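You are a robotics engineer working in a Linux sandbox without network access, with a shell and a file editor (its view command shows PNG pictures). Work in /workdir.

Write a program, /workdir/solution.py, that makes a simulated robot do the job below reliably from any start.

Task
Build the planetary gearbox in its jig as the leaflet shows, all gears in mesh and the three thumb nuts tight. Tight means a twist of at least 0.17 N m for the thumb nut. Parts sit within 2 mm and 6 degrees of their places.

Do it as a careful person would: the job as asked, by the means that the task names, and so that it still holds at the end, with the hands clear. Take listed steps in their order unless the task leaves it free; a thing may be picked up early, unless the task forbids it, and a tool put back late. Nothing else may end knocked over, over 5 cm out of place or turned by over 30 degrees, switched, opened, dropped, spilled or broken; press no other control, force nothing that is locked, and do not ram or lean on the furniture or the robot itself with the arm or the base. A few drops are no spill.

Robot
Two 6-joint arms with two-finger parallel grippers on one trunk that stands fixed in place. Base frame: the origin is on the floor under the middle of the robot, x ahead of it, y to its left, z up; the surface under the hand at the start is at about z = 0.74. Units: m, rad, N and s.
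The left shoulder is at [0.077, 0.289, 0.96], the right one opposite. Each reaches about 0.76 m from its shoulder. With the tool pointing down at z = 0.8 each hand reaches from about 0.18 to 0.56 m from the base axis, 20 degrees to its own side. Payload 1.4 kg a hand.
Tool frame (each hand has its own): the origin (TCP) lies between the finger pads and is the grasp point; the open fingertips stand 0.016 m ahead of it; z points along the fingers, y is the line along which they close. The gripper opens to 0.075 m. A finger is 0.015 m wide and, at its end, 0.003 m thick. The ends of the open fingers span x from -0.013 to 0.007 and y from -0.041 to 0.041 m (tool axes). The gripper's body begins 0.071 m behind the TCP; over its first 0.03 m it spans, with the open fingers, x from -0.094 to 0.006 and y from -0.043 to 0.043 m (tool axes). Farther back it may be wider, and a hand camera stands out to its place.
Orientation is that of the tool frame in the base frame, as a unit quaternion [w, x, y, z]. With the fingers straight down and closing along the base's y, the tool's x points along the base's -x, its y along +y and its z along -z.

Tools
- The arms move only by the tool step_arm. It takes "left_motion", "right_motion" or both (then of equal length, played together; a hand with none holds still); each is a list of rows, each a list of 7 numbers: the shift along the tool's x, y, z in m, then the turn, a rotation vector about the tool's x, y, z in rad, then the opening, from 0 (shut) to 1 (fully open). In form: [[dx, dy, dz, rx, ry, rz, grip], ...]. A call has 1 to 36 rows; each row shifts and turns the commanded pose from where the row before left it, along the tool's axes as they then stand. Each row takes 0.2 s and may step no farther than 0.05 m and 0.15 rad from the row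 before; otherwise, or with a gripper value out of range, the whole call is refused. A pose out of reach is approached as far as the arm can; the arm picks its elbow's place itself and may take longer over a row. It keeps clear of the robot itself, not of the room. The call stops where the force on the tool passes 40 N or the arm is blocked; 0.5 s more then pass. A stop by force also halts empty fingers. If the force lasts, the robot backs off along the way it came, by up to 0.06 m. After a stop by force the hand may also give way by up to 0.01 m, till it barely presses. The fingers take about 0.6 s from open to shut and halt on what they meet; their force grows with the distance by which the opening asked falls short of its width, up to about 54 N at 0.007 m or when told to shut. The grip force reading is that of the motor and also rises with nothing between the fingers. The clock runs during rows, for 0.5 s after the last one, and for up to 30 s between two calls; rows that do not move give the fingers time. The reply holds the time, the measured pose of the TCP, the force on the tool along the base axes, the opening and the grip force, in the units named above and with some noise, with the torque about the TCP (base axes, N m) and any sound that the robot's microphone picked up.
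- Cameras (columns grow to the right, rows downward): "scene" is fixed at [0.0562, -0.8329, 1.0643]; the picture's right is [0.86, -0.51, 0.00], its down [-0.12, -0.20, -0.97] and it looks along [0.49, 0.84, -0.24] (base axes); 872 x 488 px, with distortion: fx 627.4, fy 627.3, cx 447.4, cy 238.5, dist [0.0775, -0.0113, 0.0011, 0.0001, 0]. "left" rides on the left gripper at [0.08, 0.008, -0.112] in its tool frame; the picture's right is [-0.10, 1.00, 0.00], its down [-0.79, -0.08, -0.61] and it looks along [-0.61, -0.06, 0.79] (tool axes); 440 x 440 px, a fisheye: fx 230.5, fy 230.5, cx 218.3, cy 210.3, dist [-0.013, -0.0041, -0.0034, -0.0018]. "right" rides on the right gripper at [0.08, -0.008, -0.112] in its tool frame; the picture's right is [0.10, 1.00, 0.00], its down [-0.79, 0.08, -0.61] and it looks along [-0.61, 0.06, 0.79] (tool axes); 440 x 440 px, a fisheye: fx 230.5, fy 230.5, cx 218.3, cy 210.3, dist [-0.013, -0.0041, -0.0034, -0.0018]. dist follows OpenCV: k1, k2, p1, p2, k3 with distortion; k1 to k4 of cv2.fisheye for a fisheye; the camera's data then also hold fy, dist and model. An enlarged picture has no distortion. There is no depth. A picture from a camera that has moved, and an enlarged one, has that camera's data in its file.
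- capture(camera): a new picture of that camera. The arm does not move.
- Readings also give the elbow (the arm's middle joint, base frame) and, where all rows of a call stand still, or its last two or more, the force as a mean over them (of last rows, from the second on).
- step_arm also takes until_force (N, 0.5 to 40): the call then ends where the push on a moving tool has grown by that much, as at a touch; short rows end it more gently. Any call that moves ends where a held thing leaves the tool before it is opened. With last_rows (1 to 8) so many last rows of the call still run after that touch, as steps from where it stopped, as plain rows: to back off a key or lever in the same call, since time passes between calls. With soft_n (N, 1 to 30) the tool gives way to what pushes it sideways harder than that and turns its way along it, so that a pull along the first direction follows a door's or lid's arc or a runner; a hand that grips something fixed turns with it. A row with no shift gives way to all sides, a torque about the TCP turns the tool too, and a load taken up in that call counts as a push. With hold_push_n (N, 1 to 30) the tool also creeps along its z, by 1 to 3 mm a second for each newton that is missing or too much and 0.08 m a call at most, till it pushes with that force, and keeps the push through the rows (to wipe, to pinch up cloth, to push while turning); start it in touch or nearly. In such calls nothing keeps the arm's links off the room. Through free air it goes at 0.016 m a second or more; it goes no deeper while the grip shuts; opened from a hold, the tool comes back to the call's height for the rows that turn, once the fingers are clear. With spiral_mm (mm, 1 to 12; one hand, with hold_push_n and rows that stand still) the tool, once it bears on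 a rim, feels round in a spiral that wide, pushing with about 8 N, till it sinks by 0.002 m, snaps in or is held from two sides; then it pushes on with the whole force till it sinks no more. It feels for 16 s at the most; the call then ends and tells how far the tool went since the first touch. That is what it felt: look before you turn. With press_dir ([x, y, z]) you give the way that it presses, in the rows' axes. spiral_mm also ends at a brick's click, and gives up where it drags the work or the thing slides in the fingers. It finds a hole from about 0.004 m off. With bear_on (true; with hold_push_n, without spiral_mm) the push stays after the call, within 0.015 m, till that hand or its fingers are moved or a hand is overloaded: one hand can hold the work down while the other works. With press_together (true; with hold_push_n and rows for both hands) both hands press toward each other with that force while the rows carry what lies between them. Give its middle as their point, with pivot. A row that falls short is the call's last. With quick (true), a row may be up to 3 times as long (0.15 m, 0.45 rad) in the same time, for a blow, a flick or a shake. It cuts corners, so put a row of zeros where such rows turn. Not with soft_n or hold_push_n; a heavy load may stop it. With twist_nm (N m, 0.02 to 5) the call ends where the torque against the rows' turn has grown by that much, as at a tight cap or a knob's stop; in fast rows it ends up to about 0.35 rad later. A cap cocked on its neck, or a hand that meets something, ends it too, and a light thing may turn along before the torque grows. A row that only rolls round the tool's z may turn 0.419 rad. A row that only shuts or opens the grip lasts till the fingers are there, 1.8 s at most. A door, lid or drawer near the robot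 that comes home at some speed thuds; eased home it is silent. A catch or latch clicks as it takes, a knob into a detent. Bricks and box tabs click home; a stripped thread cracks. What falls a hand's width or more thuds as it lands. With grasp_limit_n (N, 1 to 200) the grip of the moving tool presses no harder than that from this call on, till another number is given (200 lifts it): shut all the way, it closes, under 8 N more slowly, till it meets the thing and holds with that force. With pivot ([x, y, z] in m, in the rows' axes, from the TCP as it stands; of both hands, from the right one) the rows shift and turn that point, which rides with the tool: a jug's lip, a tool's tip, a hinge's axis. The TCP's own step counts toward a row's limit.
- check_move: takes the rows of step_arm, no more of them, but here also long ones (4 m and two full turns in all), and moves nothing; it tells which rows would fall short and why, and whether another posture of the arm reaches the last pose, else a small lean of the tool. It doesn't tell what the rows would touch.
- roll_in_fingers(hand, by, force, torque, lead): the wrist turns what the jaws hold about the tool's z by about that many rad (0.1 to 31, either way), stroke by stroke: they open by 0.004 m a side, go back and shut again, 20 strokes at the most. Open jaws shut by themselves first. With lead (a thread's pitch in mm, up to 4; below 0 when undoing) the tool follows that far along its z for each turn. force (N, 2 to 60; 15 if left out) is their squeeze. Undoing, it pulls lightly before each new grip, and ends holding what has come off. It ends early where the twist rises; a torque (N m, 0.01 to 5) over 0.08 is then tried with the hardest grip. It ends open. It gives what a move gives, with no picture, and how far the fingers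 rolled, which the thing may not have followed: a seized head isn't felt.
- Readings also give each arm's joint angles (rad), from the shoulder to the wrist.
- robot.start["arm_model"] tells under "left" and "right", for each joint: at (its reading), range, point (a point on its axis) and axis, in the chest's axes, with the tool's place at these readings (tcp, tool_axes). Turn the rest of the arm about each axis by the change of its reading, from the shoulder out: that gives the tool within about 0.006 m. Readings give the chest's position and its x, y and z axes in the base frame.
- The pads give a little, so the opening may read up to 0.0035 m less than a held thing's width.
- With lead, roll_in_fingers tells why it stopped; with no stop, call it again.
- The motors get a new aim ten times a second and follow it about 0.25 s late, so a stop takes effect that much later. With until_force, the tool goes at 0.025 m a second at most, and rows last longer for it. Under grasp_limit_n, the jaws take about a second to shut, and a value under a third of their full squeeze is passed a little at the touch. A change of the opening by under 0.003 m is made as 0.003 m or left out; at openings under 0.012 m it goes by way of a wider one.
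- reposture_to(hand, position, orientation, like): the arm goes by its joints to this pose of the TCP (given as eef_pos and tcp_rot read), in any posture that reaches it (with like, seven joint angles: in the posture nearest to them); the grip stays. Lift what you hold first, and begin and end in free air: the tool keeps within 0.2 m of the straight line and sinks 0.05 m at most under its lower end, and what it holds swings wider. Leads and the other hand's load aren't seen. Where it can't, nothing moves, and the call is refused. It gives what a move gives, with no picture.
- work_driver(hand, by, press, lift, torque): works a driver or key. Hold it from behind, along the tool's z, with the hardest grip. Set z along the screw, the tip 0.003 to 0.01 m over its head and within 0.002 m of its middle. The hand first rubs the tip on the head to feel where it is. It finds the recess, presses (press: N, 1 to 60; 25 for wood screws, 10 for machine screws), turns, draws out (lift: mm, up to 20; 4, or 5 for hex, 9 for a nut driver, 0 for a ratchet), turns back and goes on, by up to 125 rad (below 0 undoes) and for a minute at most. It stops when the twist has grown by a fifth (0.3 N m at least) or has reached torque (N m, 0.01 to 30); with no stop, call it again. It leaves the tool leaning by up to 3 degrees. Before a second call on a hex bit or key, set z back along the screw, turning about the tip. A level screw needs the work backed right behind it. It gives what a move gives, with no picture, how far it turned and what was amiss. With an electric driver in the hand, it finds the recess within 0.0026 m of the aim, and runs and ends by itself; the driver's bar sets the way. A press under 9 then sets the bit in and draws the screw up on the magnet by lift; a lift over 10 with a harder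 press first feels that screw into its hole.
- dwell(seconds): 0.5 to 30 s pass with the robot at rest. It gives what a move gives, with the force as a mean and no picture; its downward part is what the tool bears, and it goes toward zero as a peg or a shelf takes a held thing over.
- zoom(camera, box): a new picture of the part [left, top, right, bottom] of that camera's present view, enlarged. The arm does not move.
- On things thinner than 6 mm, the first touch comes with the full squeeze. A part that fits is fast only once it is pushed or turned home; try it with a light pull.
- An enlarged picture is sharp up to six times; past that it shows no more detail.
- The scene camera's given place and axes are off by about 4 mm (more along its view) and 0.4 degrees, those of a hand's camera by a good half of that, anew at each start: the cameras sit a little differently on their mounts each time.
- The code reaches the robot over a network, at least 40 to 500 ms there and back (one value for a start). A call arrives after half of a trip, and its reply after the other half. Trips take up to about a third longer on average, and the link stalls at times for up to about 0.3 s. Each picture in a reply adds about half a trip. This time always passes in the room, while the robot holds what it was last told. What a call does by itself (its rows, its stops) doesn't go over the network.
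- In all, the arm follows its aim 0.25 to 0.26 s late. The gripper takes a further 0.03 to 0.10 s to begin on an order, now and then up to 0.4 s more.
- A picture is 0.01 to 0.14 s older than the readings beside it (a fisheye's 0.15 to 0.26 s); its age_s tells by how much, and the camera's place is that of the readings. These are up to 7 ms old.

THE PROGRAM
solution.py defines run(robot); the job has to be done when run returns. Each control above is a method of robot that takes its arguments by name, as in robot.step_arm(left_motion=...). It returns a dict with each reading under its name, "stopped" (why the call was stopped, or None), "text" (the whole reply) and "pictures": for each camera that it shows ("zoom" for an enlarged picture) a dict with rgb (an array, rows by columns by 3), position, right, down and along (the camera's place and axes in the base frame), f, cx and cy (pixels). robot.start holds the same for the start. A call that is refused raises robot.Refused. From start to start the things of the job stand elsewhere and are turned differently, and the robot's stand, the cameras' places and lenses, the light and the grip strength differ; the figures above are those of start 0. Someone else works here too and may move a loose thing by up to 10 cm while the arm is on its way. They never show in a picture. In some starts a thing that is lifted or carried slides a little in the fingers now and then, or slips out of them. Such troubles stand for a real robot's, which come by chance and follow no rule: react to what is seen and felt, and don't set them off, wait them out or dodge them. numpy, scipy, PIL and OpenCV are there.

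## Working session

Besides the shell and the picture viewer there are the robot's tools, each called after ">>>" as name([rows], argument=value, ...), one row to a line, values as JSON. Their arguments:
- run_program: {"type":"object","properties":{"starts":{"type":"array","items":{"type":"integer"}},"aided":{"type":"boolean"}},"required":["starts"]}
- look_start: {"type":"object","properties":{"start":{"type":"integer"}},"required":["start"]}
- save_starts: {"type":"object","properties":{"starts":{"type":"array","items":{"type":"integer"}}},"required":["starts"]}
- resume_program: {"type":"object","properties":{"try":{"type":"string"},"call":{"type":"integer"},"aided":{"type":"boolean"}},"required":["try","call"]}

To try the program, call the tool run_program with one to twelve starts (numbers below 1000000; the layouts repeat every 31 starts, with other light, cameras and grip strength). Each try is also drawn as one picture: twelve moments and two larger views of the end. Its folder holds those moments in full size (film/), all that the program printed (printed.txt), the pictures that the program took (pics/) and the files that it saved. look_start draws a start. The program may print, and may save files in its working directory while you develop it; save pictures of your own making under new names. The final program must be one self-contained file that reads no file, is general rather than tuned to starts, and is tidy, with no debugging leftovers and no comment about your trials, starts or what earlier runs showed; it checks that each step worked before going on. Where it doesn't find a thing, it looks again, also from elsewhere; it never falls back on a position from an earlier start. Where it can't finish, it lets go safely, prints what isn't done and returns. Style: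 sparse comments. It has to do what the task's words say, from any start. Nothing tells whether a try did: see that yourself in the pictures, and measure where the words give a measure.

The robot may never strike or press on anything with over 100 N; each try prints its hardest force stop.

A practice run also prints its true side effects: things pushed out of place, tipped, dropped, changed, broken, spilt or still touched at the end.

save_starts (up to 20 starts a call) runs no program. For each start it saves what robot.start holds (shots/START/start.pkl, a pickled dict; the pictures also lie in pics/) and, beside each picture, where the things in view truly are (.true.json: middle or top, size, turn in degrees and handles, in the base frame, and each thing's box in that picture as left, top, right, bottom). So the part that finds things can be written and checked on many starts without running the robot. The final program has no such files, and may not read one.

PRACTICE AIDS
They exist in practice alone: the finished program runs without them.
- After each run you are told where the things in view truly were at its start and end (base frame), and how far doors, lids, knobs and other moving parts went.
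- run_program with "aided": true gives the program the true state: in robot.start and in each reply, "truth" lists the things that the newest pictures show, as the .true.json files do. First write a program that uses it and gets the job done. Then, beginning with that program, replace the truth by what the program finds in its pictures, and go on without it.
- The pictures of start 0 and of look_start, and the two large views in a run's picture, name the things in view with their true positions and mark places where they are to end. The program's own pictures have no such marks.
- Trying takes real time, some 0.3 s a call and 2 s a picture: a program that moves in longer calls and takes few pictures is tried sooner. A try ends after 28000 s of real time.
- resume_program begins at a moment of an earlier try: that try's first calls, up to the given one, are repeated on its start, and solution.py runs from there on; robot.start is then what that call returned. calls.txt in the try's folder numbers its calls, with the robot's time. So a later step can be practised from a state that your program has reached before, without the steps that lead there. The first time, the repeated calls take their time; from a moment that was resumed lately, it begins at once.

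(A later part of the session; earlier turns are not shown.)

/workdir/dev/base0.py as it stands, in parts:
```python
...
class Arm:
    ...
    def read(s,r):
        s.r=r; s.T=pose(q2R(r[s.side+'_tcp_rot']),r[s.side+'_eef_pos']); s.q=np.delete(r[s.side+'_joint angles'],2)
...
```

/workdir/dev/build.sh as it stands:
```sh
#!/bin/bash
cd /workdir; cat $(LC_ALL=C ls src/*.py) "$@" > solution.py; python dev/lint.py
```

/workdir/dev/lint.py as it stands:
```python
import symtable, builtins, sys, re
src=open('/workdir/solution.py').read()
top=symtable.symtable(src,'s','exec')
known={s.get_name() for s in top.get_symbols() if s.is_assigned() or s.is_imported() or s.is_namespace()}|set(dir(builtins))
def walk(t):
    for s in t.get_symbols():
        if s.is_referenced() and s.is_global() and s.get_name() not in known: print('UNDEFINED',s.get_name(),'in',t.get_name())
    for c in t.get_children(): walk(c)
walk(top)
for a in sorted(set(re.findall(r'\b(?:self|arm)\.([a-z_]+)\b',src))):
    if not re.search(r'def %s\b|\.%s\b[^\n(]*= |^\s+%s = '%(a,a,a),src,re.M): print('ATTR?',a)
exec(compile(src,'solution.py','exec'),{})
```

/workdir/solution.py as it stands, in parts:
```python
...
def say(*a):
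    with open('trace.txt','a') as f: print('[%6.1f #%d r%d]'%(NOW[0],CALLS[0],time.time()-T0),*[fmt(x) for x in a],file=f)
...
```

```bash
cd /workdir; tail -n 5 /tmp/ma.txt; tail -n 5 /tmp/mb.txt; for m in a b; do echo == $m; grep -c . mock/$m/trace.txt; grep "STEP\|PICK \|SET DOWN\|TROUBLE\|CRASH\|END\|goal" mock/$m/trace.txt | cut -c1-130 | uniq -f3 | head -48; done; echo; grep "STEP\|PICK \|SET DOWN\|TROUBLE\|CRASH\|END" runs/031_start222/trace.txt | cut -c1-130 | head -30
```

```text
done 1202.6000000001063 165.554316181
done 1194.2000000001055 158.442202266
== a
854
[   0.5 #76 r0] === STEP 0 bearing
[   0.5 #76 r0] PICK bearing left lean 34 in part 35 tilt 2 w 28.00 slack 0.57
[  12.0 #82 r0]  goal [0.0 0.0 -6.0 -75.0] drop 3.13 lean 35 slack 0.74
[  20.0 #87 r1]  goal [0.0 0.0 -6.0 -75.0] drop 3.17 lean 35 slack 0.74
[  26.8 #99 r3] === STEP 1 output carrier
[  26.8 #99 r5] PICK output carrier right lean 42 in part 42 tilt 0 w 5.00 slack 0.36
[  36.5 #105 r6]  goal [0.0 0.0 2.0 30.0] drop 0.00 lean 42 slack 0.74
[  40.6 #109 r7]  goal [0.0 0.0 2.0 30.0] drop 0.00 lean 42 slack 0.74
[  48.2 #121 r9] === STEP 2 middle sun
[  48.2 #121 r9] PICK middle sun right lean 49 in part 77 tilt 126 w 26.50 slack 0.21
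[  56.6 #126 r11] SET DOWN middle sun
[  72.9 #134 r13] PICK middle sun left lean 35 in part 35 tilt 0 w 26.50 slack 0.97
[  86.2 #140 r14]  goal [0.0 0.0 7.3 -30.0] drop 1.84 lean 35 slack 0.72
[  89.9 #145 r15]  goal [0.0 0.0 7.3 -30.3] drop 1.82 lean 35 slack 0.72
[  97.3 #157 r17] === STEP 3 planet
[  97.3 #157 r17] PICK planet left lean 25 in part 35 tilt 57 w 26.50 slack 0.87
[ 107.3 #162 r18]  goal [-20.8 12.0 7.2 -74.9] drop 1.66 lean 35 slack 0.85
[ 113.4 #167 r19]  goal [-20.8 12.0 7.2 -74.9] drop 1.94 lean 35 slack 0.84
[ 121.0 #179 r21] === STEP 4 planet
[ 121.0 #179 r22] PICK planet left lean 35 in part 35 tilt 0 w 26.50 slack 1.16
[ 129.5 #185 r22]  goal [-0.0 -24.0 7.2 -164.9] drop 0.20 lean 35 slack 0.49
[ 134.8 #190 r24]  goal [0.0 -24.0 7.2 -164.8] drop 0.05 lean 35 slack 0.49
[ 142.4 #202 r26] === STEP 5 planet
[ 142.4 #202 r26] PICK planet left lean 34 in part 35 tilt 1 w 26.50 slack 1.00
[ 153.3 #208 r27]  goal [20.8 12.0 7.2 -134.8] drop 1.06 lean 35 slack 0.51
[ 157.8 #213 r28]  goal [20.8 12.0 7.2 -134.9] drop 1.21 lean 35 slack 0.50
[ 165.4 #225 r30] === STEP 6 ring
[ 167.5 #230 r32] PICK ring left lean 35 in part 35 tilt 0 w 10.20 slack 0.77
[ 174.1 #235 r33]  goal [0.0 0.0 0.0 0.0] drop 0.00 lean 35 slack 0.83
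[ 177.8 #240 r35]  goal [0.0 0.0 0.0 0.0] drop 0.00 lean 35 slack 0.83
[ 187.0 #252 r37] === STEP 7 middle carrier
[ 187.0 #252 r38] PICK middle carrier right lean 35 in part 35 tilt 0 w 47.60 slack 1.13
[ 197.1 #258 r39]  goal [-0.0 0.1 20.7 29.9] drop 0.00 lean 35 slack 0.56
[ 201.8 #263 r40]  goal [-0.0 0.0 20.7 29.7] drop 0.00 lean 35 slack 0.56
[ 209.6 #275 r42] === STEP 8 input sun
[ 209.6 #275 r43] PICK input sun left lean 35 in part 35 tilt 0 w 26.50 slack 1.06
[ 218.9 #281 r44]  goal [0.0 0.0 25.1 28.7] drop 0.34 lean 35 slack 0.71
[ 223.8 #286 r45]  goal [0.0 0.0 25.1 28.9] drop 0.31 lean 35 slack 0.71
[ 231.2 #298 r47] === STEP 9 planet
[ 231.2 #298 r47] PICK planet left lean 28 in part 28 tilt 0 w 26.50 slack 1.14
[ 240.0 #303 r48]  goal [-20.7 12.1 25.3 165.5] drop 0.75 lean 28 slack 0.67
[ 245.7 #308 r50]  goal [-20.7 12.1 25.3 165.7] drop 0.98 lean 28 slack 0.67
[ 253.3 #320 r52] === STEP 10 planet
[ 253.3 #320 r52] PICK planet left lean 35 in part 35 tilt 1 w 26.50 slack 1.22
[ 261.5 #325 r53]  goal [20.8 11.9 25.3 -44.3] drop 1.21 lean 35 slack 0.46
[ 266.4 #330 r55]  goal [20.8 11.9 25.3 -44.4] drop 1.35 lean 35 slack 0.46
[ 274.0 #342 r57] === STEP 11 planet
[ 274.0 #342 r57] PICK planet left lean 16 in part 42 tilt 58 w 26.50 slack 0.87
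== b
827
[   0.5 #93 r0] === STEP 0 bearing
[   0.5 #93 r0] PICK bearing left lean 34 in part 35 tilt 2 w 28.00 slack 0.53
[  12.0 #99 r0]  goal [0.0 0.0 -6.0 -30.0] drop 3.13 lean 35 slack 0.74
[  20.0 #104 r1]  goal [0.0 0.0 -6.0 -30.0] drop 3.08 lean 35 slack 0.75
[  26.6 #116 r3] === STEP 1 output carrier
[  26.6 #116 r5] PICK output carrier right lean 49 in part 49 tilt 0 w 5.00 slack 0.65
[  36.3 #122 r6]  goal [0.0 0.0 2.0 0.0] drop 0.00 lean 49 slack 0.88
[  40.0 #126 r7]  goal [0.0 0.0 2.0 0.0] drop 0.00 lean 49 slack 0.88
[  47.6 #138 r9] === STEP 2 middle sun
[  47.6 #138 r9] PICK middle sun right lean 49 in part 77 tilt 126 w 26.50 slack 0.21
[  55.8 #143 r11] SET DOWN middle sun
[  71.7 #151 r13] PICK middle sun right lean 42 in part 42 tilt 0 w 26.50 slack 0.86
[  82.7 #156 r14]  goal [-0.0 -0.0 7.3 -60.2] drop 0.98 lean 42 slack 0.70
[  91.1 #162 r15]  goal [0.0 -0.0 7.3 -60.1] drop 0.98 lean 42 slack 0.71
[  98.5 #174 r17] === STEP 3 planet
[  98.5 #174 r18] PICK planet left lean 21 in part 28 tilt 7 w 26.50 slack 1.20
[ 109.0 #180 r18]  goal [-12.0 20.8 7.2 -134.9] drop 0.00 lean 28 slack 0.54
[ 114.7 #185 r20]  goal [-12.0 20.8 7.2 -135.0] drop 0.00 lean 28 slack 0.54
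[ 122.3 #197 r22] === STEP 4 planet
[ 122.3 #197 r22] PICK planet left lean 19 in part 42 tilt 57 w 26.50 slack 1.01
[ 132.7 #202 r22]  goal [24.0 -0.0 7.2 -75.0] drop 0.00 lean 42 slack 0.69
[ 138.2 #207 r24]  goal [24.0 -0.0 7.2 -74.9] drop 0.00 lean 42 slack 0.68
[ 145.8 #219 r25] === STEP 5 planet
[ 145.8 #219 r25] PICK planet left lean 48 in part 49 tilt 1 w 26.50 slack 0.94
[ 153.0 #224 r26]  goal [-12.0 -20.8 7.2 165.1] drop 6.25 lean 49 slack 0.45
[ 159.7 #229 r27]  goal [-12.0 -20.8 7.2 165.0] drop 6.28 lean 49 slack 0.44
[ 167.1 #241 r29] === STEP 6 ring
[ 170.2 #246 r31] PICK ring left lean 35 in part 35 tilt 0 w 10.20 slack 0.54
[ 176.8 #251 r32]  goal [0.0 0.0 0.0 0.0] drop 0.00 lean 35 slack 0.75
[ 180.5 #256 r33]  goal [0.0 0.0 0.0 0.0] drop 0.00 lean 35 slack 0.75
[ 189.7 #268 r36] === STEP 7 middle carrier
[ 189.7 #268 r36] PICK middle carrier right lean 42 in part 42 tilt 0 w 47.60 slack 1.10
[ 199.8 #274 r37]  goal [-0.0 -0.0 20.7 -0.3] drop 0.00 lean 42 slack 0.61
[ 203.7 #279 r39]  goal [0.0 -0.0 20.7 -0.3] drop 0.00 lean 42 slack 0.61
[ 211.5 #291 r41] === STEP 8 input sun
[ 211.5 #291 r41] PICK input sun right lean 42 in part 42 tilt 0 w 26.50 slack 1.14
[ 219.3 #296 r42]  goal [0.0 -0.0 25.1 -30.7] drop 0.53 lean 42 slack 0.68
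[ 223.0 #301 r44]  goal [0.0 -0.0 25.1 -30.4] drop 0.59 lean 42 slack 0.68
[ 230.6 #313 r46] === STEP 9 planet
[ 230.6 #313 r46] PICK planet left lean 27 in part 28 tilt 1 w 26.50 slack 1.01
[ 241.3 #319 r47]  goal [-11.9 20.8 25.3 -134.8] drop 0.62 lean 28 slack 0.64
[ 246.0 #324 r48]  goal [-11.9 20.8 25.3 -134.8] drop 0.64 lean 28 slack 0.63
[ 253.6 #336 r51] === STEP 10 planet
[ 253.6 #336 r51] PICK planet left lean 42 in part 42 tilt 1 w 26.50 slack 1.12
[ 261.8 #341 r52]  goal [24.0 -0.1 25.3 -104.8] drop 0.00 lean 42 slack 0.66
[ 266.7 #346 r53]  goal [24.0 -0.1 25.3 -104.8] drop 0.00 lean 42 slack 0.66
[ 274.3 #358 r55] === STEP 11 planet
[ 274.3 #358 r55] PICK planet left lean 15 in part 42 tilt 57 w 26.50 slack 0.85

[ 127.1 #75 r229] === STEP 0 bearing
[ 127.1 #75 r229] PICK bearing left lean 34 in part 35 tilt 2 w 28.00 slack 0.57
[ 168.1 #100 r311] TROUBLE the bearing cannot be put in as it is held
[ 168.1 #100 r311] SET DOWN bearing
[ 189.1 #110 r353] PICK bearing left lean 28 in part 28 tilt 0 w 28.00 slack 0.69
[ 224.8 #137 r437] === STEP 1 output carrier
[ 224.8 #137 r441] PICK output carrier right lean 42 in part 42 tilt 0 w 5.00 slack 0.36
[ 269.8 #165 r558] === STEP 2 middle sun
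[ 269.8 #165 r559] PICK middle sun right lean 49 in part 77 tilt 126 w 26.50 slack 0.21
[ 284.7 #171 r571] SET DOWN middle sun
[ 301.0 #178 r601] PICK middle sun right lean 42 in part 42 tilt 1 w 26.50 slack 0.83
[ 339.0 #204 r683] === STEP 3 planet
[ 339.0 #204 r684] PICK planet left lean 19 in part 42 tilt 57 w 26.50 slack 1.00
[ 405.6 #248 r909] === STEP 4 planet
[ 405.6 #248 r909] PICK planet left lean 35 in part 35 tilt 0 w 26.50 slack 1.16
[ 438.6 #271 r1011] === STEP 5 planet
[ 438.6 #271 r1011] PICK planet left lean 34 in part 35 tilt 1 w 26.50 slack 1.00
[ 477.5 #298 r1135] === STEP 6 ring
[ 558.5 #345 r1547] PICK ring left lean 35 in part 35 tilt 0 w 10.20 slack 0.77
[ 599.5 #372 r1733] === STEP 7 middle carrier
[ 599.5 #372 r1734] PICK middle carrier right lean 35 in part 35 tilt 0 w 12.00 slack 1.22
[ 639.7 #400 r1886] === STEP 8 input sun
[ 639.7 #400 r1886] PICK input sun right lean 42 in part 42 tilt 0 w 26.50 slack 1.14
[ 676.9 #427 r2009] === STEP 9 planet
[ 676.9 #427 r2009] PICK planet left lean 35 in part 35 tilt 0 w 26.50 slack 1.01
[ 716.0 #454 r2160] === STEP 10 planet
[ 716.0 #454 r2160] PICK planet left lean 35 in part 35 tilt 1 w 26.50 slack 1.22
[ 753.5 #480 r2235] === STEP 11 planet
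[ 753.5 #480 r2235] PICK planet left lean 23 in part 35 tilt 58 w 26.50 slack 0.71
[ 773.3 #490 r2271] TROUBLE the planet cannot be put in as it is held
```

```bash
cd /workdir; dev/build.sh; cp -r src src_038; cp solution.py dev/final_038.py; wc -l solution.py; grep -c "say(\|pickle\|open(" solution.py; python -c "
import ast;ast.parse(open('solution.py').read());print('ok')"
```

```text
2277 solution.py
0
ok
```

>>> run_program(starts=[260,261,262,263,264,265,266,267,268,269,270,271])

```text
start 260: the program ran to its end; ended at 1713 s after 1192 calls; force stops 0; side effects: none; picture: runs/038_start260/film.png
truly, at the start (base frame, m): output bearing middle [0.356, 0.007, 0.758], turned -28.0 degrees; output carrier middle [0.616, -0.007, 0.772], turned -77.0 degrees; middle carrier middle [0.48, -0.177, 0.77], turned -110.0 degrees; middle sun gear middle [0.453, -0.256, 0.768], turned 168.0 degrees; input sun gear middle [0.312, -0.286, 0.751], turned 145.0 degrees; planet gear middle [0.465, 0.331, 0.76], turned -40.0 degrees; planet gear middle [0.459, 0.255, 0.76], turned 55.0 degrees; planet gear middle [0.435, 0.149, 0.76], turned -157.0 degrees; planet gear middle [0.352, 0.393, 0.746], turned 136.0 degrees; planet gear middle [0.378, 0.168, 0.76], turned 137.0 degrees; planet gear middle [0.582, 0.397, 0.746], turned 11.0 degrees; ring gear middle [0.556, 0.306, 0.764], turned -84.0 degrees; ring gear middle [0.556, 0.169, 0.764], turned -94.0 degrees; gearbox spider middle [0.563, -0.258, 0.767], turned -82.0 degrees; hand crank middle [0.471, -0.349, 0.761], turned -143.0 degrees; thumb nut middle [0.364, -0.208, 0.761], turned 164.0 degrees
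truly, at the end (base frame, m): output bearing middle [0.49, 0.02, 0.776], turned -32.0 degrees; output carrier middle [0.495, 0.023, 0.778], turned -57.0 degrees; middle carrier middle [0.494, 0.024, 0.806], turned -49.0 degrees; middle sun gear middle [0.49, 0.02, 0.799], turned 131.0 degrees; input sun gear middle [0.49, 0.02, 0.819], turned -135.0 degrees; planet gear middle [0.469, 0.031, 0.791], turned -23.0 degrees; planet gear middle [0.467, 0.028, 0.809], turned 171.0 degrees; planet gear middle [0.508, 0.036, 0.809], turned -98.0 degrees; planet gear middle [0.51, 0.033, 0.791], turned 131.0 degrees; planet gear middle [0.495, -0.004, 0.809], turned -37.0 degrees; ring gear middle [0.498, 0.02, 0.788], turned -90.0 degrees; ring gear middle [0.498, 0.02, 0.807], turned -90.0 degrees; gearbox spider middle [0.484, 0.032, 0.82], turned 30.0 degrees; hand crank middle [0.481, 0.011, 0.839], turned -135.0 degrees; thumb nut middle [0.464, -0.025, 0.83], turned -104.0 degrees; thumb nut middle [0.464, 0.065, 0.83], turned 95.0 degrees
The gearbox is built and its thumb nuts are tight.

start 261: the program ran to its end; ended at 1744 s after 1259 calls; force stops 0; side effects: none; picture: runs/038_start261/film.png
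truly, at the start (base frame, m): output bearing middle [0.465, -0.142, 0.758], turned 33.0 degrees; output carrier middle [0.706, -0.153, 0.772], turned -85.0 degrees; middle carrier middle [0.58, -0.277, 0.77], turned -110.0 degrees; middle sun gear middle [0.461, -0.281, 0.768], turned 157.0 degrees; input sun gear middle [0.535, -0.451, 0.756], turned -72.0 degrees; planet gear middle [0.444, 0.169, 0.754], turned 90.0 degrees; planet gear middle [0.447, 0.034, 0.754], turned -103.0 degrees; planet gear middle [0.494, -0.201, 0.76], turned -173.0 degrees; planet gear middle [0.554, 0.024, 0.76], turned 2.0 degrees; planet gear middle [0.562, 0.17, 0.76], turned -98.0 degrees; planet gear middle [0.515, 0.292, 0.746], turned -23.0 degrees; ring gear middle [0.661, 0.294, 0.759], turned -23.0 degrees; ring gear middle [0.656, 0.069, 0.764], turned -94.0 degrees; gearbox spider middle [0.663, -0.358, 0.767], turned -82.0 degrees; hand crank middle [0.463, -0.05, 0.768], turned 34.0 degrees; thumb nut middle [0.464, -0.335, 0.761], turned 73.0 degrees
truly, at the end (base frame, m): output bearing middle [0.59, -0.08, 0.776], turned 86.0 degrees; output carrier middle [0.595, -0.08, 0.778], turned -91.0 degrees; middle carrier middle [0.587, -0.085, 0.806], turned 150.0 degrees; middle sun gear middle [0.59, -0.08, 0.799], turned 148.0 degrees; input sun gear middle [0.59, -0.08, 0.819], turned 31.0 degrees; planet gear middle [0.614, -0.08, 0.809], turned -77.0 degrees; planet gear middle [0.578, -0.101, 0.809], turned 132.0 degrees; planet gear middle [0.577, -0.101, 0.791], turned -75.0 degrees; planet gear middle [0.613, -0.081, 0.791], turned -14.0 degrees; planet gear middle [0.578, -0.059, 0.791], turned -105.0 degrees; planet gear middle [0.577, -0.059, 0.809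], turned 13.0 degrees; ring gear middle [0.597, -0.08, 0.788], turned -90.0 degrees; ring gear middle [0.597, -0.081, 0.807], turned -90.0 degrees; gearbox spider middle [0.583, -0.069, 0.82], turned 30.0 degrees; hand crank middle [0.601, -0.073, 0.839], turned 32.0 degrees; thumb nut middle [0.564, -0.125, 0.83], turned 89.0 degrees
The gearbox is built and its thumb nuts are tight.

start 262: the program ran to its end; ended at 1480 s after 1036 calls; force stops 0; side effects: none; picture: runs/038_start262/film.png
truly, at the start (base frame, m): output bearing middle [0.448, -0.199, 0.758], turned 2.0 degrees; output carrier middle [0.57, -0.057, 0.773], turned 164.0 degrees; middle carrier middle [0.48, -0.127, 0.77], turned -110.0 degrees; middle sun gear middle [0.379, -0.003, 0.768], turned -161.0 degrees; input sun gear middle [0.518, -0.299, 0.756], turned 148.0 degrees; planet gear middle [0.467, 0.374, 0.76], turned 95.0 degrees; planet gear middle [0.376, 0.082, 0.76], turned -93.0 degrees; planet gear middle [0.46, 0.232, 0.76], turned 146.0 degrees; planet gear middle [0.416, 0.43, 0.753], turned 157.0 degrees; planet gear middle [0.37, 0.263, 0.76], turned -77.0 degrees; planet gear middle [0.391, 0.192, 0.76], turned -63.0 degrees; ring gear middle [0.592, 0.392, 0.764], turned 50.0 degrees; ring gear middle [0.556, 0.219, 0.764], turned -94.0 degrees; gearbox spider middle [0.563, -0.208, 0.767], turned -82.0 degrees; hand crank middle [0.402, -0.311, 0.754], turned 21.0 degrees; thumb nut middle [0.345, -0.218, 0.75], turned 75.0 degrees
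truly, at the end (base frame, m): output bearing middle [0.49, 0.07, 0.776], turned 57.0 degrees; output carrier middle [0.489, 0.065, 0.778], turned 172.0 degrees; middle carrier middle [0.495, 0.073, 0.806], turned -64.0 degrees; middle sun gear middle [0.49, 0.071, 0.799], turned -125.0 degrees; input sun gear middle [0.49, 0.07, 0.819], turned 132.0 degrees; planet gear middle [0.47, 0.084, 0.809], turned 53.0 degrees; planet gear middle [0.512, 0.079, 0.791], turned -56.0 degrees; planet gear middle [0.471, 0.085, 0.791], turned 122.0 degrees; planet gear middle [0.488, 0.047, 0.809], turned -7.0 degrees; planet gear middle [0.486, 0.047, 0.791], turned 63.0 degrees; planet gear middle [0.511, 0.081, 0.809], turned 23.0 degrees; ring gear middle [0.486, 0.077, 0.807], turned 30.0 degrees; ring gear middle [0.498, 0.07, 0.788], turned -90.0 degrees; gearbox spider middle [0.503, 0.071, 0.82], turned -90.0 degrees; hand crank middle [0.502, 0.073, 0.839], turned 11.0 degrees; thumb nut middle [0.464, 0.115, 0.83], turned 160.0 degrees
The gearbox is built and its thumb nuts are tight.

start 263: the program ran to its end; ended at 1995 s after 1346 calls; force stops 0; side effects: none; picture: runs/038_start263/film.png
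truly, at the start (base frame, m): output bearing middle [0.501, 0.156, 0.758], turned -71.0 degrees; output carrier middle [0.71, -0.033, 0.772], turned -118.0 degrees; middle carrier middle [0.58, -0.177, 0.77], turned -110.0 degrees; middle sun gear middle [0.58, -0.079, 0.768], turned -116.0 degrees; input sun gear middle [0.498, -0.126, 0.77], turned -132.0 degrees; planet gear middle [0.499, 0.398, 0.746], turned -131.0 degrees; planet gear middle [0.508, 0.204, 0.76], turned -174.0 degrees; planet gear middle [0.495, -0.059, 0.76], turned 99.0 degrees; planet gear middle [0.524, 0.318, 0.76], turned -134.0 degrees; planet gear middle [0.444, -0.029, 0.753], turned -70.0 degrees; planet gear middle [0.466, 0.038, 0.76], turned -50.0 degrees; ring gear middle [0.632, 0.365, 0.764], turned -21.0 degrees; ring gear middle [0.656, 0.169, 0.764], turned -94.0 degrees; gearbox spider middle [0.663, -0.258, 0.767], turned -82.0 degrees; hand crank middle [0.558, -0.291, 0.768], turned -89.0 degrees; thumb nut middle [0.483, -0.343, 0.747], turned 21.0 degrees
truly, at the end (base frame, m): output bearing middle [0.59, 0.02, 0.776], turned -150.0 degrees; output carrier middle [0.592, 0.015, 0.778], turned -163.0 degrees; middle carrier middle [0.594, 0.024, 0.806], turned -50.0 degrees; middle sun gear middle [0.59, 0.02, 0.799], turned -172.0 degrees; input sun gear middle [0.59, 0.02, 0.819], turned -81.0 degrees; planet gear middle [0.597, -0.003, 0.791], turned -170.0 degrees; planet gear middle [0.594, -0.003, 0.809], turned 84.0 degrees; planet gear middle [0.606, 0.038, 0.791], turned 132.0 degrees; planet gear middle [0.568, 0.029, 0.809], turned -126.0 degrees; planet gear middle [0.608, 0.036, 0.809], turned -154.0 degrees; planet gear middle [0.566, 0.026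, 0.791], turned -112.0 degrees; ring gear middle [0.598, 0.02, 0.788], turned -91.0 degrees; ring gear middle [0.598, 0.02, 0.807], turned -90.0 degrees; gearbox spider middle [0.584, 0.032, 0.82], turned 30.0 degrees; hand crank middle [0.58, 0.012, 0.839], turned -141.0 degrees; thumb nut middle [0.642, 0.02, 0.83], turned -23.0 degrees
The gearbox is built and its thumb nuts are tight.

start 264: the program ran to its end; ended at 1783 s after 1057 calls; force stops 0; side effects: none; picture: runs/038_start264/film.png
truly, at the start (base frame, m): output bearing middle [0.465, -0.092, 0.758], turned -90.0 degrees; output carrier middle [0.6, -0.043, 0.772], turned 57.0 degrees; middle carrier middle [0.48, -0.177, 0.77], turned -110.0 degrees; middle sun gear middle [0.368, -0.001, 0.768], turned 73.0 degrees; input sun gear middle [0.512, -0.086, 0.77], turned -3.0 degrees; planet gear middle [0.446, 0.385, 0.753], turned 0.0 degrees; planet gear middle [0.429, 0.235, 0.76], turned -25.0 degrees; planet gear middle [0.387, 0.174, 0.76], turned -23.0 degrees; planet gear middle [0.44, 0.311, 0.76], turned 67.0 degrees; planet gear middle [0.366, 0.344, 0.76], turned -31.0 degrees; planet gear middle [0.509, 0.396, 0.746], turned 86.0 degrees; ring gear middle [0.556, 0.306, 0.764], turned -84.0 degrees; ring gear middle [0.556, 0.169, 0.764], turned -94.0 degrees; gearbox spider middle [0.563, -0.258, 0.767], turned -82.0 degrees; hand crank middle [0.454, -0.3, 0.768], turned 3.0 degrees; thumb nut middle [0.344, -0.111, 0.75], turned -25.0 degrees
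truly, at the end (base frame, m): output bearing middle [0.49, 0.02, 0.776], turned -62.0 degrees; output carrier middle [0.485, 0.021, 0.778], turned 78.0 degrees; middle carrier middle [0.495, 0.024, 0.806], turned -50.0 degrees; middle sun gear middle [0.49, 0.02, 0.799], turned 72.0 degrees; input sun gear middle [0.49, 0.02, 0.819], turned 11.0 degrees; planet gear middle [0.494, -0.003, 0.809], turned -155.0 degrees; planet gear middle [0.467, 0.025, 0.791], turned 39.0 degrees; planet gear middle [0.509, 0.036, 0.809], turned 54.0 degrees; planet gear middle [0.468, 0.029, 0.809], turned -6.0 degrees; planet gear middle [0.507, 0.038, 0.791], turned 127.0 degrees; planet gear middle [0.498, -0.002, 0.791], turned 9.0 degrees; ring gear middle [0.498, 0.02, 0.788], turned -90.0 degrees; ring gear middle [0.498, 0.02, 0.807], turned -90.0 degrees; gearbox spider middle [0.484, 0.031, 0.82], turned 30.0 degrees; hand crank middle [0.503, 0.023, 0.839], turned 11.0 degrees; thumb nut middle [0.464, 0.065, 0.83], turned 66.0 degrees
The gearbox is built and its thumb nuts are tight.

start 265: the program ran to its end; ended at 1623 s after 1014 calls; force stops 0; side effects: none; picture: runs/038_start265/film.png
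truly, at the start (base frame, m): output bearing middle [0.307, -0.237, 0.758], turned -116.0 degrees; output carrier middle [0.519, -0.243, 0.772], turned 113.0 degrees; middle carrier middle [0.43, -0.327, 0.77], turned -110.0 degrees; middle sun gear middle [0.33, -0.16, 0.768], turned 119.0 degrees; input sun gear middle [0.426, -0.456, 0.77], turned 170.0 degrees; planet gear middle [0.558, 0.138, 0.76], turned 38.0 degrees; planet gear middle [0.309, 0.235, 0.746], turned -99.0 degrees; planet gear middle [0.507, 0.132, 0.76], turned -67.0 degrees; planet gear middle [0.409, 0.213, 0.76], turned -179.0 degrees; planet gear middle [0.332, 0.148, 0.76], turned 102.0 degrees; planet gear middle [0.364, -0.026, 0.76], turned -93.0 degrees; ring gear middle [0.51, 0.24, 0.76], turned 160.0 degrees; ring gear middle [0.507, 0.047, 0.764], turned 3.0 degrees; gearbox spider middle [0.513, -0.408, 0.767], turned -82.0 degrees; hand crank middle [0.371, -0.418, 0.768], turned 82.0 degrees; thumb nut middle [0.33, -0.308, 0.761], turned -33.0 degrees
truly, at the end (base frame, m): output bearing middle [0.44, -0.13, 0.776], turned 165.0 degrees; output carrier middle [0.435, -0.133, 0.778], turned 127.0 degrees; middle carrier middle [0.44, -0.124, 0.806], turned 1.0 degrees; middle sun gear middle [0.44, -0.13, 0.799], turned 178.0 degrees; input sun gear middle [0.44, -0.13, 0.819], turned -147.0 degrees; planet gear middle [0.419, -0.142, 0.809], turned 45.0 degrees; planet gear middle [0.462, -0.139, 0.791], turned -149.0 degrees; planet gear middle [0.461, -0.142, 0.809], turned -136.0 degrees; planet gear middle [0.439, -0.106, 0.809], turned -136.0 degrees; planet gear middle [0.437, -0.106, 0.791], turned 0.0 degrees; planet gear middle [0.421, -0.144, 0.791],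 turned -119.0 degrees; ring gear middle [0.436, -0.123, 0.807], turned 30.0 degrees; ring gear middle [0.436, -0.123, 0.788], turned 30.0 degrees; gearbox spider middle [0.453, -0.13, 0.82], turned -90.0 degrees; hand crank middle [0.429, -0.137, 0.839], turned -146.0 degrees; thumb nut middle [0.414, -0.175, 0.83], turned -101.0 degrees
The gearbox is built and its thumb nuts are tight.

start 266: the program ran to its end; ended at 2016 s after 1138 calls; force stops 0; side effects: none; picture: runs/038_start266/film.png
truly, at the start (base frame, m): output bearing middle [0.45, -0.337, 0.752], turned -146.0 degrees; output carrier middle [0.603, 0.061, 0.772], turned 74.0 degrees; middle carrier middle [0.48, -0.177, 0.77], turned -110.0 degrees; middle sun gear middle [0.356, 0.034, 0.768], turned -78.0 degrees; input sun gear middle [0.307, -0.031, 0.751], turned 133.0 degrees; planet gear middle [0.382, 0.139, 0.76], turned -39.0 degrees; planet gear middle [0.403, 0.295, 0.76], turned -142.0 degrees; planet gear middle [0.434, 0.169, 0.76], turned -45.0 degrees; planet gear middle [0.37, 0.089, 0.76], turned 16.0 degrees; planet gear middle [0.399, 0.362, 0.76], turned 11.0 degrees; planet gear middle [0.363, 0.205, 0.76], turned 66.0 degrees; ring gear middle [0.553, 0.354, 0.764], turned 96.0 degrees; ring gear middle [0.556, 0.169, 0.764], turned -94.0 degrees; gearbox spider middle [0.563, -0.258, 0.767], turned -82.0 degrees; hand crank middle [0.445, -0.257, 0.768], turned -39.0 degrees; thumb nut middle [0.39, -0.213, 0.761], turned -90.0 degrees
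truly, at the end (base frame, m): output bearing middle [0.49, 0.02, 0.776], turned -39.0 degrees; output carrier middle [0.485, 0.024, 0.778], turned 48.0 degrees; middle carrier middle [0.494, 0.024, 0.806], turned -48.0 degrees; middle sun gear middle [0.49, 0.02, 0.799], turned -48.0 degrees; input sun gear middle [0.49, 0.02, 0.819], turned -163.0 degrees; planet gear middle [0.495, -0.003, 0.809], turned -129.0 degrees; planet gear middle [0.467, 0.027, 0.809], turned 140.0 degrees; planet gear middle [0.472, 0.036, 0.791], turned -82.0 degrees; planet gear middle [0.512, 0.027, 0.791], turned -50.0 degrees; planet gear middle [0.485, -0.004, 0.791], turned -50.0 degrees; planet gear middle [0.508, 0.036, 0.809], turned 51.0 degrees; ring gear middle [0.486, 0.027, 0.788], turned 30.0 degrees; ring gear middle [0.498, 0.02, 0.807], turned -90.0 degrees; gearbox spider middle [0.484, 0.031, 0.82], turned 30.0 degrees; hand crank middle [0.502, 0.024, 0.839], turned 17.0 degrees; thumb nut middle [0.464, -0.025, 0.83], turned -25.0 degrees
The gearbox is built and its thumb nuts are tight.

start 267: the program ran to its end; ended at 1633 s after 1135 calls; force stops 0; side effects: none; picture: runs/038_start267/film.png
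truly, at the start (base frame, m): output bearing middle [0.515, -0.192, 0.758], turned -90.0 degrees; output carrier middle [0.644, -0.248, 0.772], turned 112.0 degrees; middle carrier middle [0.53, -0.277, 0.77], turned -110.0 degrees; middle sun gear middle [0.437, -0.106, 0.768], turned -28.0 degrees; input sun gear middle [0.411, -0.268, 0.77], turned 133.0 degrees; planet gear middle [0.449, 0.096, 0.76], turned 170.0 degrees; planet gear middle [0.437, 0.045, 0.76], turned -112.0 degrees; planet gear middle [0.502, 0.019, 0.76], turned -114.0 degrees; planet gear middle [0.417, 0.145, 0.76], turned 177.0 degrees; planet gear middle [0.407, 0.289, 0.746], turned -154.0 degrees; planet gear middle [0.412, 0.24, 0.76], turned 23.0 degrees; ring gear middle [0.608, 0.264, 0.764], turned -58.0 degrees; ring gear middle [0.606, 0.069, 0.764], turned -94.0 degrees; gearbox spider middle [0.613, -0.358, 0.767], turned -82.0 degrees; hand crank middle [0.52, -0.373, 0.768], turned 111.0 degrees; thumb nut middle [0.441, -0.42, 0.761], turned -62.0 degrees
truly, at the end (base frame, m): output bearing middle [0.54, -0.08, 0.776], turned -73.0 degrees; output carrier middle [0.535, -0.083, 0.778], turned 120.0 degrees; middle carrier middle [0.545, -0.083, 0.806], turned -119.0 degrees; middle sun gear middle [0.54, -0.08, 0.799], turned -59.0 degrees; input sun gear middle [0.54, -0.08, 0.819], turned 123.0 degrees; planet gear middle [0.56, -0.092, 0.791], turned 135.0 degrees; planet gear middle [0.519, -0.093, 0.791], turned -105.0 degrees; planet gear middle [0.519, -0.093, 0.809], turned -76.0 degrees; planet gear middle [0.54, -0.056, 0.791], turned -136.0 degrees; planet gear middle [0.539, -0.057, 0.809], turned -136.0 degrees; planet gear middle [0.561, -0.092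, 0.809], turned -76.0 degrees; ring gear middle [0.548, -0.08, 0.807], turned -90.0 degrees; ring gear middle [0.548, -0.08, 0.788], turned -90.0 degrees; gearbox spider middle [0.533, -0.069, 0.82], turned 30.0 degrees; hand crank middle [0.527, -0.081, 0.839], turned -177.0 degrees; thumb nut middle [0.514, -0.035, 0.83], turned -78.0 degrees
The gearbox is built and its thumb nuts are tight.

start 268: the program ran to its end; ended at 2156 s after 1326 calls; force stops 0; side effects: none; picture: runs/038_start268/film.png
truly, at the start (base frame, m): output bearing middle [0.456, -0.053, 0.758], turned 75.0 degrees; output carrier middle [0.668, -0.279, 0.774], turned -78.0 degrees; middle carrier middle [0.58, -0.327, 0.77], turned -110.0 degrees; middle sun gear middle [0.549, -0.023, 0.768], turned 152.0 degrees; input sun gear middle [0.511, -0.528, 0.751], turned 124.0 degrees; planet gear middle [0.556, 0.06, 0.76], turned -103.0 degrees; planet gear middle [0.691, 0.232, 0.752], turned 158.0 degrees; planet gear middle [0.485, 0.095, 0.76], turned 95.0 degrees; planet gear middle [0.458, 0.161, 0.76], turned 36.0 degrees; planet gear middle [0.52, 0.233, 0.746], turned -166.0 degrees; planet gear middle [0.484, -0.14, 0.76], turned -123.0 degrees; ring gear middle [0.674, 0.143, 0.764], turned 0.0 degrees; ring gear middle [0.656, 0.019, 0.764], turned -94.0 degrees; gearbox spider middle [0.663, -0.408, 0.767], turned -82.0 degrees; hand crank middle [0.541, -0.432, 0.768], turned 170.0 degrees; thumb nut middle [0.48, -0.234, 0.761], turned 53.0 degrees
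truly, at the end (base frame, m): output bearing middle [0.589, -0.13, 0.776], turned 90.0 degrees; output carrier middle [0.594, -0.128, 0.778], turned -68.0 degrees; middle carrier middle [0.594, -0.128, 0.806], turned -58.0 degrees; middle sun gear middle [0.589, -0.131, 0.799], turned 121.0 degrees; input sun gear middle [0.589, -0.131, 0.819], turned 40.0 degrees; planet gear middle [0.59, -0.154, 0.809], turned -50.0 degrees; planet gear middle [0.609, -0.118, 0.809], turned 101.0 degrees; planet gear middle [0.586, -0.154, 0.791], turned 91.0 degrees; planet gear middle [0.57, -0.116, 0.791], turned 0.0 degrees; planet gear middle [0.568, -0.119, 0.809], turned -109.0 degrees; planet gear middle [0.611, -0.121, 0.791], turned -92.0 degrees; ring gear middle [0.585, -0.124, 0.807], turned 30.0 degrees; ring gear middle [0.597, -0.131, 0.788], turned -90.0 degrees; gearbox spider middle [0.583, -0.119, 0.82], turned 30.0 degrees; hand crank middle [0.58, -0.139, 0.839], turned -138.0 degrees; thumb nut middle [0.564, -0.085, 0.83], turned 105.0 degrees
The gearbox is built and its thumb nuts are tight.

start 269: the program ran to its end; ended at 1689 s after 1187 calls; force stops 0; side effects: none; picture: runs/038_start269/film.png
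truly, at the start (base frame, m): output bearing middle [0.497, -0.495, 0.744], turned 63.0 degrees; output carrier middle [0.653, -0.212, 0.772], turned 108.0 degrees; middle carrier middle [0.53, -0.327, 0.77], turned -110.0 degrees; middle sun gear middle [0.488, 0.033, 0.768], turned 168.0 degrees; input sun gear middle [0.446, -0.219, 0.77], turned -143.0 degrees; planet gear middle [0.443, 0.239, 0.746], turned -131.0 degrees; planet gear middle [0.508, 0.105, 0.76], turned 96.0 degrees; planet gear middle [0.408, 0.04, 0.76], turned -86.0 degrees; planet gear middle [0.559, 0.121, 0.76], turned 27.0 degrees; planet gear middle [0.427, -0.158, 0.76], turned -109.0 degrees; planet gear middle [0.392, -0.054, 0.753], turned 91.0 degrees; ring gear middle [0.554, 0.224, 0.764], turned -17.0 degrees; ring gear middle [0.606, 0.019, 0.764], turned -94.0 degrees; gearbox spider middle [0.613, -0.408, 0.767], turned -82.0 degrees; hand crank middle [0.515, -0.438, 0.768], turned 55.0 degrees; thumb nut middle [0.436, -0.489, 0.752], turned 117.0 degrees
truly, at the end (base frame, m): output bearing middle [0.54, -0.13, 0.776], turned 157.0 degrees; output carrier middle [0.536, -0.135, 0.778], turned 141.0 degrees; middle carrier middle [0.546, -0.13, 0.806], turned -90.0 degrees; middle sun gear middle [0.54, -0.13, 0.799], turned 149.0 degrees; input sun gear middle [0.54, -0.13, 0.819], turned -118.0 degrees; planet gear middle [0.528, -0.109, 0.809], turned -108.0 degrees; planet gear middle [0.531, -0.108, 0.791], turned -1.0 degrees; planet gear middle [0.564, -0.134, 0.791], turned -150.0 degrees; planet gear middle [0.564, -0.13, 0.809], turned -15.0 degrees; planet gear middle [0.525, -0.149, 0.791], turned -89.0 degrees; planet gear middle [0.528, -0.151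, 0.809], turned -76.0 degrees; ring gear middle [0.548, -0.13, 0.807], turned -90.0 degrees; ring gear middle [0.548, -0.13, 0.788], turned -90.0 degrees; gearbox spider middle [0.534, -0.119, 0.82], turned 30.0 degrees; hand crank middle [0.553, -0.13, 0.839], turned 2.0 degrees; thumb nut middle [0.592, -0.13, 0.83], turned 179.0 degrees
The gearbox is built and its thumb nuts are tight.

start 270: the program ran to its end; ended at 2200 s after 1278 calls; force stops 0; side effects: none; picture: runs/038_start270/film.png
truly, at the start (base frame, m): output bearing middle [0.464, -0.15, 0.758], turned 36.0 degrees; output carrier middle [0.668, -0.279, 0.774], turned -78.0 degrees; middle carrier middle [0.58, -0.327, 0.77], turned -110.0 degrees; middle sun gear middle [0.47, -0.29, 0.768], turned -137.0 degrees; input sun gear middle [0.607, -0.245, 0.77], turned -166.0 degrees; planet gear middle [0.535, 0.21, 0.76], turned -54.0 degrees; planet gear middle [0.447, -0.071, 0.754], turned -127.0 degrees; planet gear middle [0.58, 0.067, 0.76], turned -170.0 degrees; planet gear middle [0.447, 0.164, 0.754], turned -157.0 degrees; planet gear middle [0.457, -0.023, 0.76], turned -38.0 degrees; planet gear middle [0.447, -0.237, 0.754], turned -68.0 degrees; ring gear middle [0.666, 0.194, 0.764], turned 19.0 degrees; ring gear middle [0.685, 0.013, 0.764], turned 97.0 degrees; gearbox spider middle [0.663, -0.408, 0.767], turned -82.0 degrees; hand crank middle [0.539, -0.505, 0.754], turned -131.0 degrees; thumb nut middle [0.558, -0.389, 0.761], turned -171.0 degrees
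truly, at the end (base frame, m): output bearing middle [0.59, -0.13, 0.776], turned 56.0 degrees; output carrier middle [0.595, -0.127, 0.778], turned -55.0 degrees; middle carrier middle [0.594, -0.126, 0.806], turned -42.0 degrees; middle sun gear middle [0.59, -0.13, 0.799], turned -102.0 degrees; input sun gear middle [0.59, -0.13, 0.819], turned -138.0 degrees; planet gear middle [0.598, -0.153, 0.809], turned -83.0 degrees; planet gear middle [0.566, -0.126, 0.809], turned 67.0 degrees; planet gear middle [0.568, -0.12, 0.791], turned -175.0 degrees; planet gear middle [0.592, -0.154, 0.791], turned 96.0 degrees; planet gear middle [0.61, -0.117, 0.791], turned -24.0 degrees; planet gear middle [0.606, -0.113, 0.809], turned 67.0 degrees; ring gear middle [0.586, -0.124, 0.788], turned 30.0 degrees; ring gear middle [0.586, -0.124, 0.807], turned 30.0 degrees; gearbox spider middle [0.584, -0.119, 0.82], turned 30.0 degrees; hand crank middle [0.581, -0.139, 0.839], turned -138.0 degrees; thumb nut middle [0.642, -0.13, 0.83], turned 177.0 degrees
The gearbox is built and its thumb nuts are tight.

start 271: the program ran to its end; ended at 1914 s after 1453 calls; force stops 0; side effects: none; picture: runs/038_start271/film.png
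truly, at the start (base frame, m): output bearing middle [0.543, -0.295, 0.758], turned 46.0 degrees; output carrier middle [0.668, -0.179, 0.774], turned -78.0 degrees; middle carrier middle [0.58, -0.227, 0.77], turned -110.0 degrees; middle sun gear middle [0.488, -0.316, 0.768], turned 65.0 degrees; input sun gear middle [0.447, -0.403, 0.756], turned 177.0 degrees; planet gear middle [0.463, 0.24, 0.76], turned -2.0 degrees; planet gear middle [0.531, 0.07, 0.76], turned 139.0 degrees; planet gear middle [0.485, 0.146, 0.76], turned -95.0 degrees; planet gear middle [0.472, 0.059, 0.76], turned -165.0 degrees; planet gear middle [0.476, 0.35, 0.746], turned -96.0 degrees; planet gear middle [0.527, 0.318, 0.76], turned -9.0 degrees; ring gear middle [0.666, 0.27, 0.764], turned 39.0 degrees; ring gear middle [0.656, 0.119, 0.764], turned -94.0 degrees; gearbox spider middle [0.663, -0.308, 0.767], turned -82.0 degrees; hand crank middle [0.483, -0.099, 0.768], turned -115.0 degrees; thumb nut middle [0.521, -0.406, 0.747], turned 22.0 degrees
truly, at the end (base frame, m): output bearing middle [0.609, -0.005, 0.776], turned 29.0 degrees; output carrier middle [0.613, -0.001, 0.778], turned -43.0 degrees; middle carrier middle [0.614, -0.001, 0.806], turned -51.0 degrees; middle sun gear middle [0.609, -0.005, 0.799], turned 69.0 degrees; input sun gear middle [0.609, -0.005, 0.819], turned -172.0 degrees; planet gear middle [0.628, 0.01, 0.809], turned -35.0 degrees; planet gear middle [0.626, 0.013, 0.791], turned 157.0 degrees; planet gear middle [0.587, 0.004, 0.809], turned -156.0 degrees; planet gear middle [0.586, 0.001, 0.791], turned -173.0 degrees; planet gear middle [0.616, -0.028, 0.791], turned -80.0 degrees; planet gear middle [0.613, -0.029, 0.809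], turned -36.0 degrees; ring gear middle [0.606, 0.002, 0.788], turned 28.0 degrees; ring gear middle [0.617, -0.005, 0.807], turned -91.0 degrees; gearbox spider middle [0.603, 0.007, 0.82], turned 29.0 degrees; hand crank middle [0.596, -0.006, 0.839], turned -172.0 degrees; thumb nut middle [0.582, -0.049, 0.83], turned 22.0 degrees
The gearbox is built and its thumb nuts are tight.
```

```bash
cd /workdir; cmp solution.py dev/final_038.py && echo same; ls runs/038_start271 runs/038_start271/film; ls runs/038_start271/pics | wc -l; cat runs/038_start271/printed.txt; head -c 1500 runs/038_start271/calls.txt; echo; tail -n 5 runs/038_start271/calls.txt | cut -c1-250
```

```text
same
runs/038_start271:
calls.txt
film
film.png
pics
printed.txt
solution.py

runs/038_start271/film:
00_0s.png
01_51s.png
02_111s.png
03_177s.png
04_285s.png
05_438s.png
06_669s.png
07_827s.png
08_1018s.png
09_1257s.png
10_1631s.png
11_1914s.png
1174
The gearbox is built and its thumb nuts are tight.
1 1.9 s step_arm
2 5.3 s step_arm
3 5.4 s zoom
4 8.0 s step_arm
5 8.1 s zoom
6 8.4 s zoom
7 10.4 s step_arm
8 10.5 s zoom
9 12.7 s step_arm
10 12.8 s zoom
11 15.2 s step_arm
12 15.4 s zoom
13 17.9 s step_arm
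14 18.0 s zoom
15 20.7 s step_arm
16 20.8 s zoom
17 23.8 s step_arm
18 23.9 s zoom
19 28.3 s step_arm
20 28.4 s zoom
21 33.1 s step_arm
22 36.3 s step_arm
23 36.4 s zoom
24 39.2 s step_arm
25 39.3 s zoom
26 39.6 s zoom
27 42.3 s step_arm
28 42.4 s zoom
29 44.8 s step_arm
30 45.1 s zoom
31 48.0 s step_arm
32 48.1 s zoom
33 50.6 s step_arm
34 50.7 s zoom
35 53.9 s step_arm
36 54.1 s zoom
37 56.7 s step_arm
38 56.8 s zoom
39 63.6 s step_arm
40 63.8 s zoom
41 66.7 s step_arm
42 66.8 s zoom
43 67.0 s zoom
44 68.5 s zoom
45 69.6 s zoom
46 71.1 s zoom
47 72.7 s zoom
48 73.5 s zoom
49 74.5 s zoom
50 75.4 s zoom
51 76.2 s zoom
52 77.7 s zoom
53 79.0 s zoom
54 80.5 s zoom
55 83.8 s step_arm
56 83.9 s zoom
57 84.2 s zoom
58 88.0 s step_arm
59 88.1 s zoom
60 90.1 s step_arm
61 90.2 s zoom
62 90.7 s zoom
63 94.6 s zoom
64 95.5 s zoom
65 96.4 s zoom
66 97.3 s zoom
67 98.2 s zoom
68 99.1 s zoom
69 99.9 s zoom
70 100.9 s zoom
71 101.8 s zoom
72 105.4 s step_arm
73 105.5 s zoom
74 105.7 s zoom
75 107.1 s zoom
76 108.4 s zoom
77 109.2 s zoom
78 110.1 s zoom
79 111.1 s zoom
80 111.8 s zoom
81 112.9 s zoom
82 114.1 s zoom
83 115.0 s zoom
84 117.8 s step_arm
85 117.9 s zoom
86 118.1 s zoom
87 119.0 s zoom
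88 122.8 s step_arm
89 125.8 s step_arm
90 125.9 s zoom
91 126.1 s zoom
92 128.8 s step_
1449 1902.6 s zoom
1450 1906.3 s step_arm
1451 1906.4 s zoom
1452 1910.9 s step_arm
1453 1914.4 s step_arm
```

View /workdir/runs/038_start271/film.png

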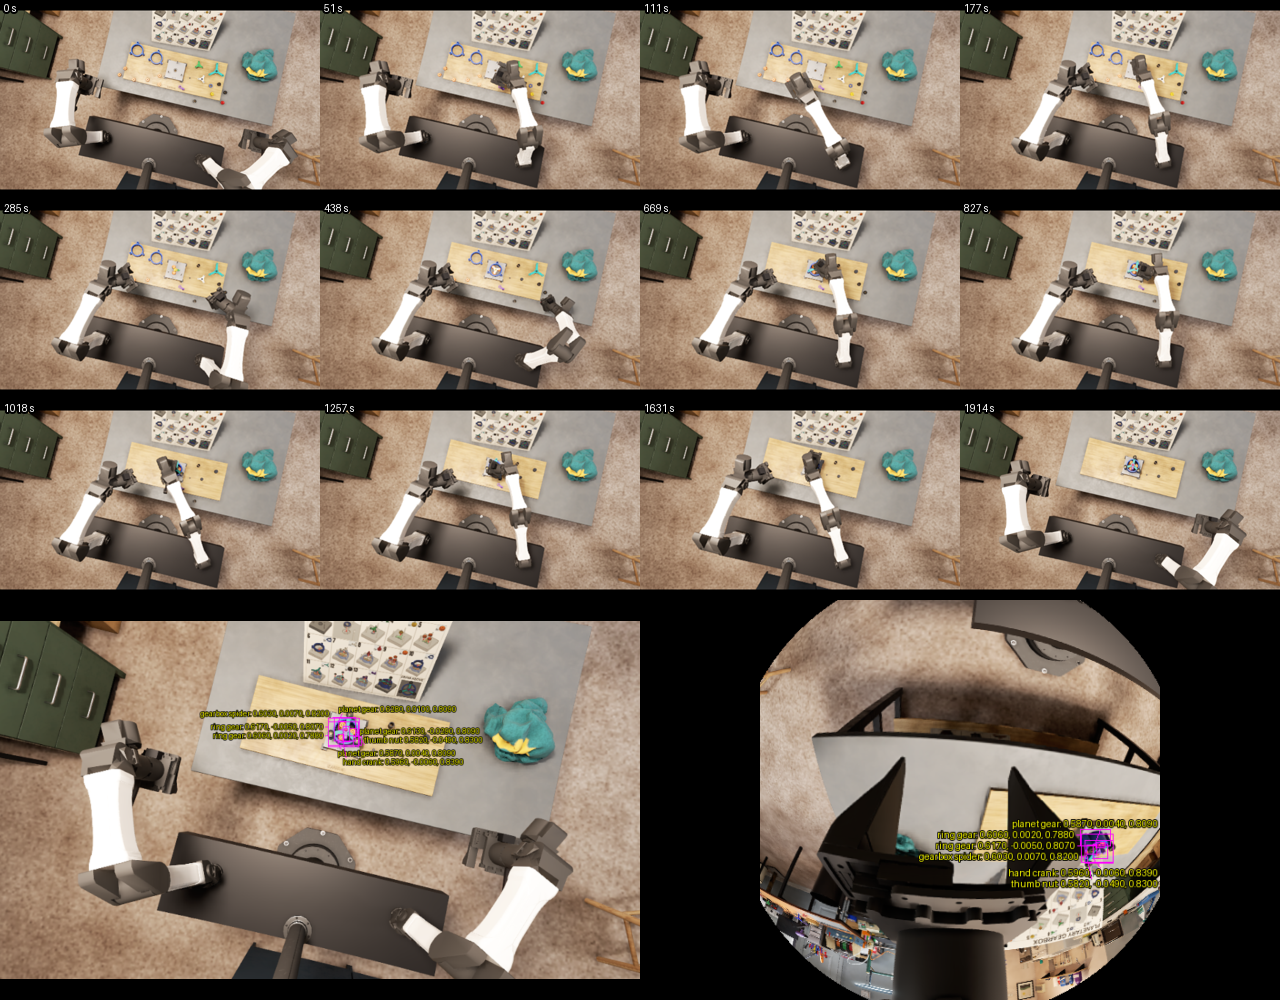

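```bash
cd /workdir; ls runs/038_start271/pics | tail -n 6; python - <<'EOF'
import cv2,glob,numpy as np
ims=[]
for s in range(260,272):
    f=sorted(glob.glob(f'runs/038_start{s}/pics/*zoom*.png'),key=lambda f:int(f.split('/')[-1].split('_')[0]))[-1]
    im=cv2.resize(cv2.imread(f),(400,400),interpolation=cv2.INTER_CUBIC); cv2.putText(im,str(s),(4,20),0,0.7,(0,255,255),2); ims.append(im)
cv2.imwrite('dev/ends_038.png',np.vstack([np.hstack(ims[i:i+4]) for i in (0,4,8)]))
fr=sorted(glob.glob('runs/038_start271/film/*.png')); a=[cv2.imread(f) for f in fr]; print(a[0].shape)
h,w=a[0].shape[:2]
crop=lambda im:cv2.resize(im[int(h*.12):int(h*.55),int(w*.36):int(w*.76)],(520,315),interpolation=cv2.INTER_CUBIC)
out=[]
for f,im in zip(fr,a):
    c=crop(im); cv2.putText(c,f.split('_')[-1][:-4],(4,20),0,0.7,(0,255,255),2); out.append(c)
cv2.imwrite('dev/board_271.png',np.vstack([np.hstack(out[i:i+3]) for i in (0,3,6,9)]))
EOF
```

```text
991_zoom.json
991_zoom.png
992_zoom.json
992_zoom.png
993_zoom.json
993_zoom.png
(400, 640, 3)
```

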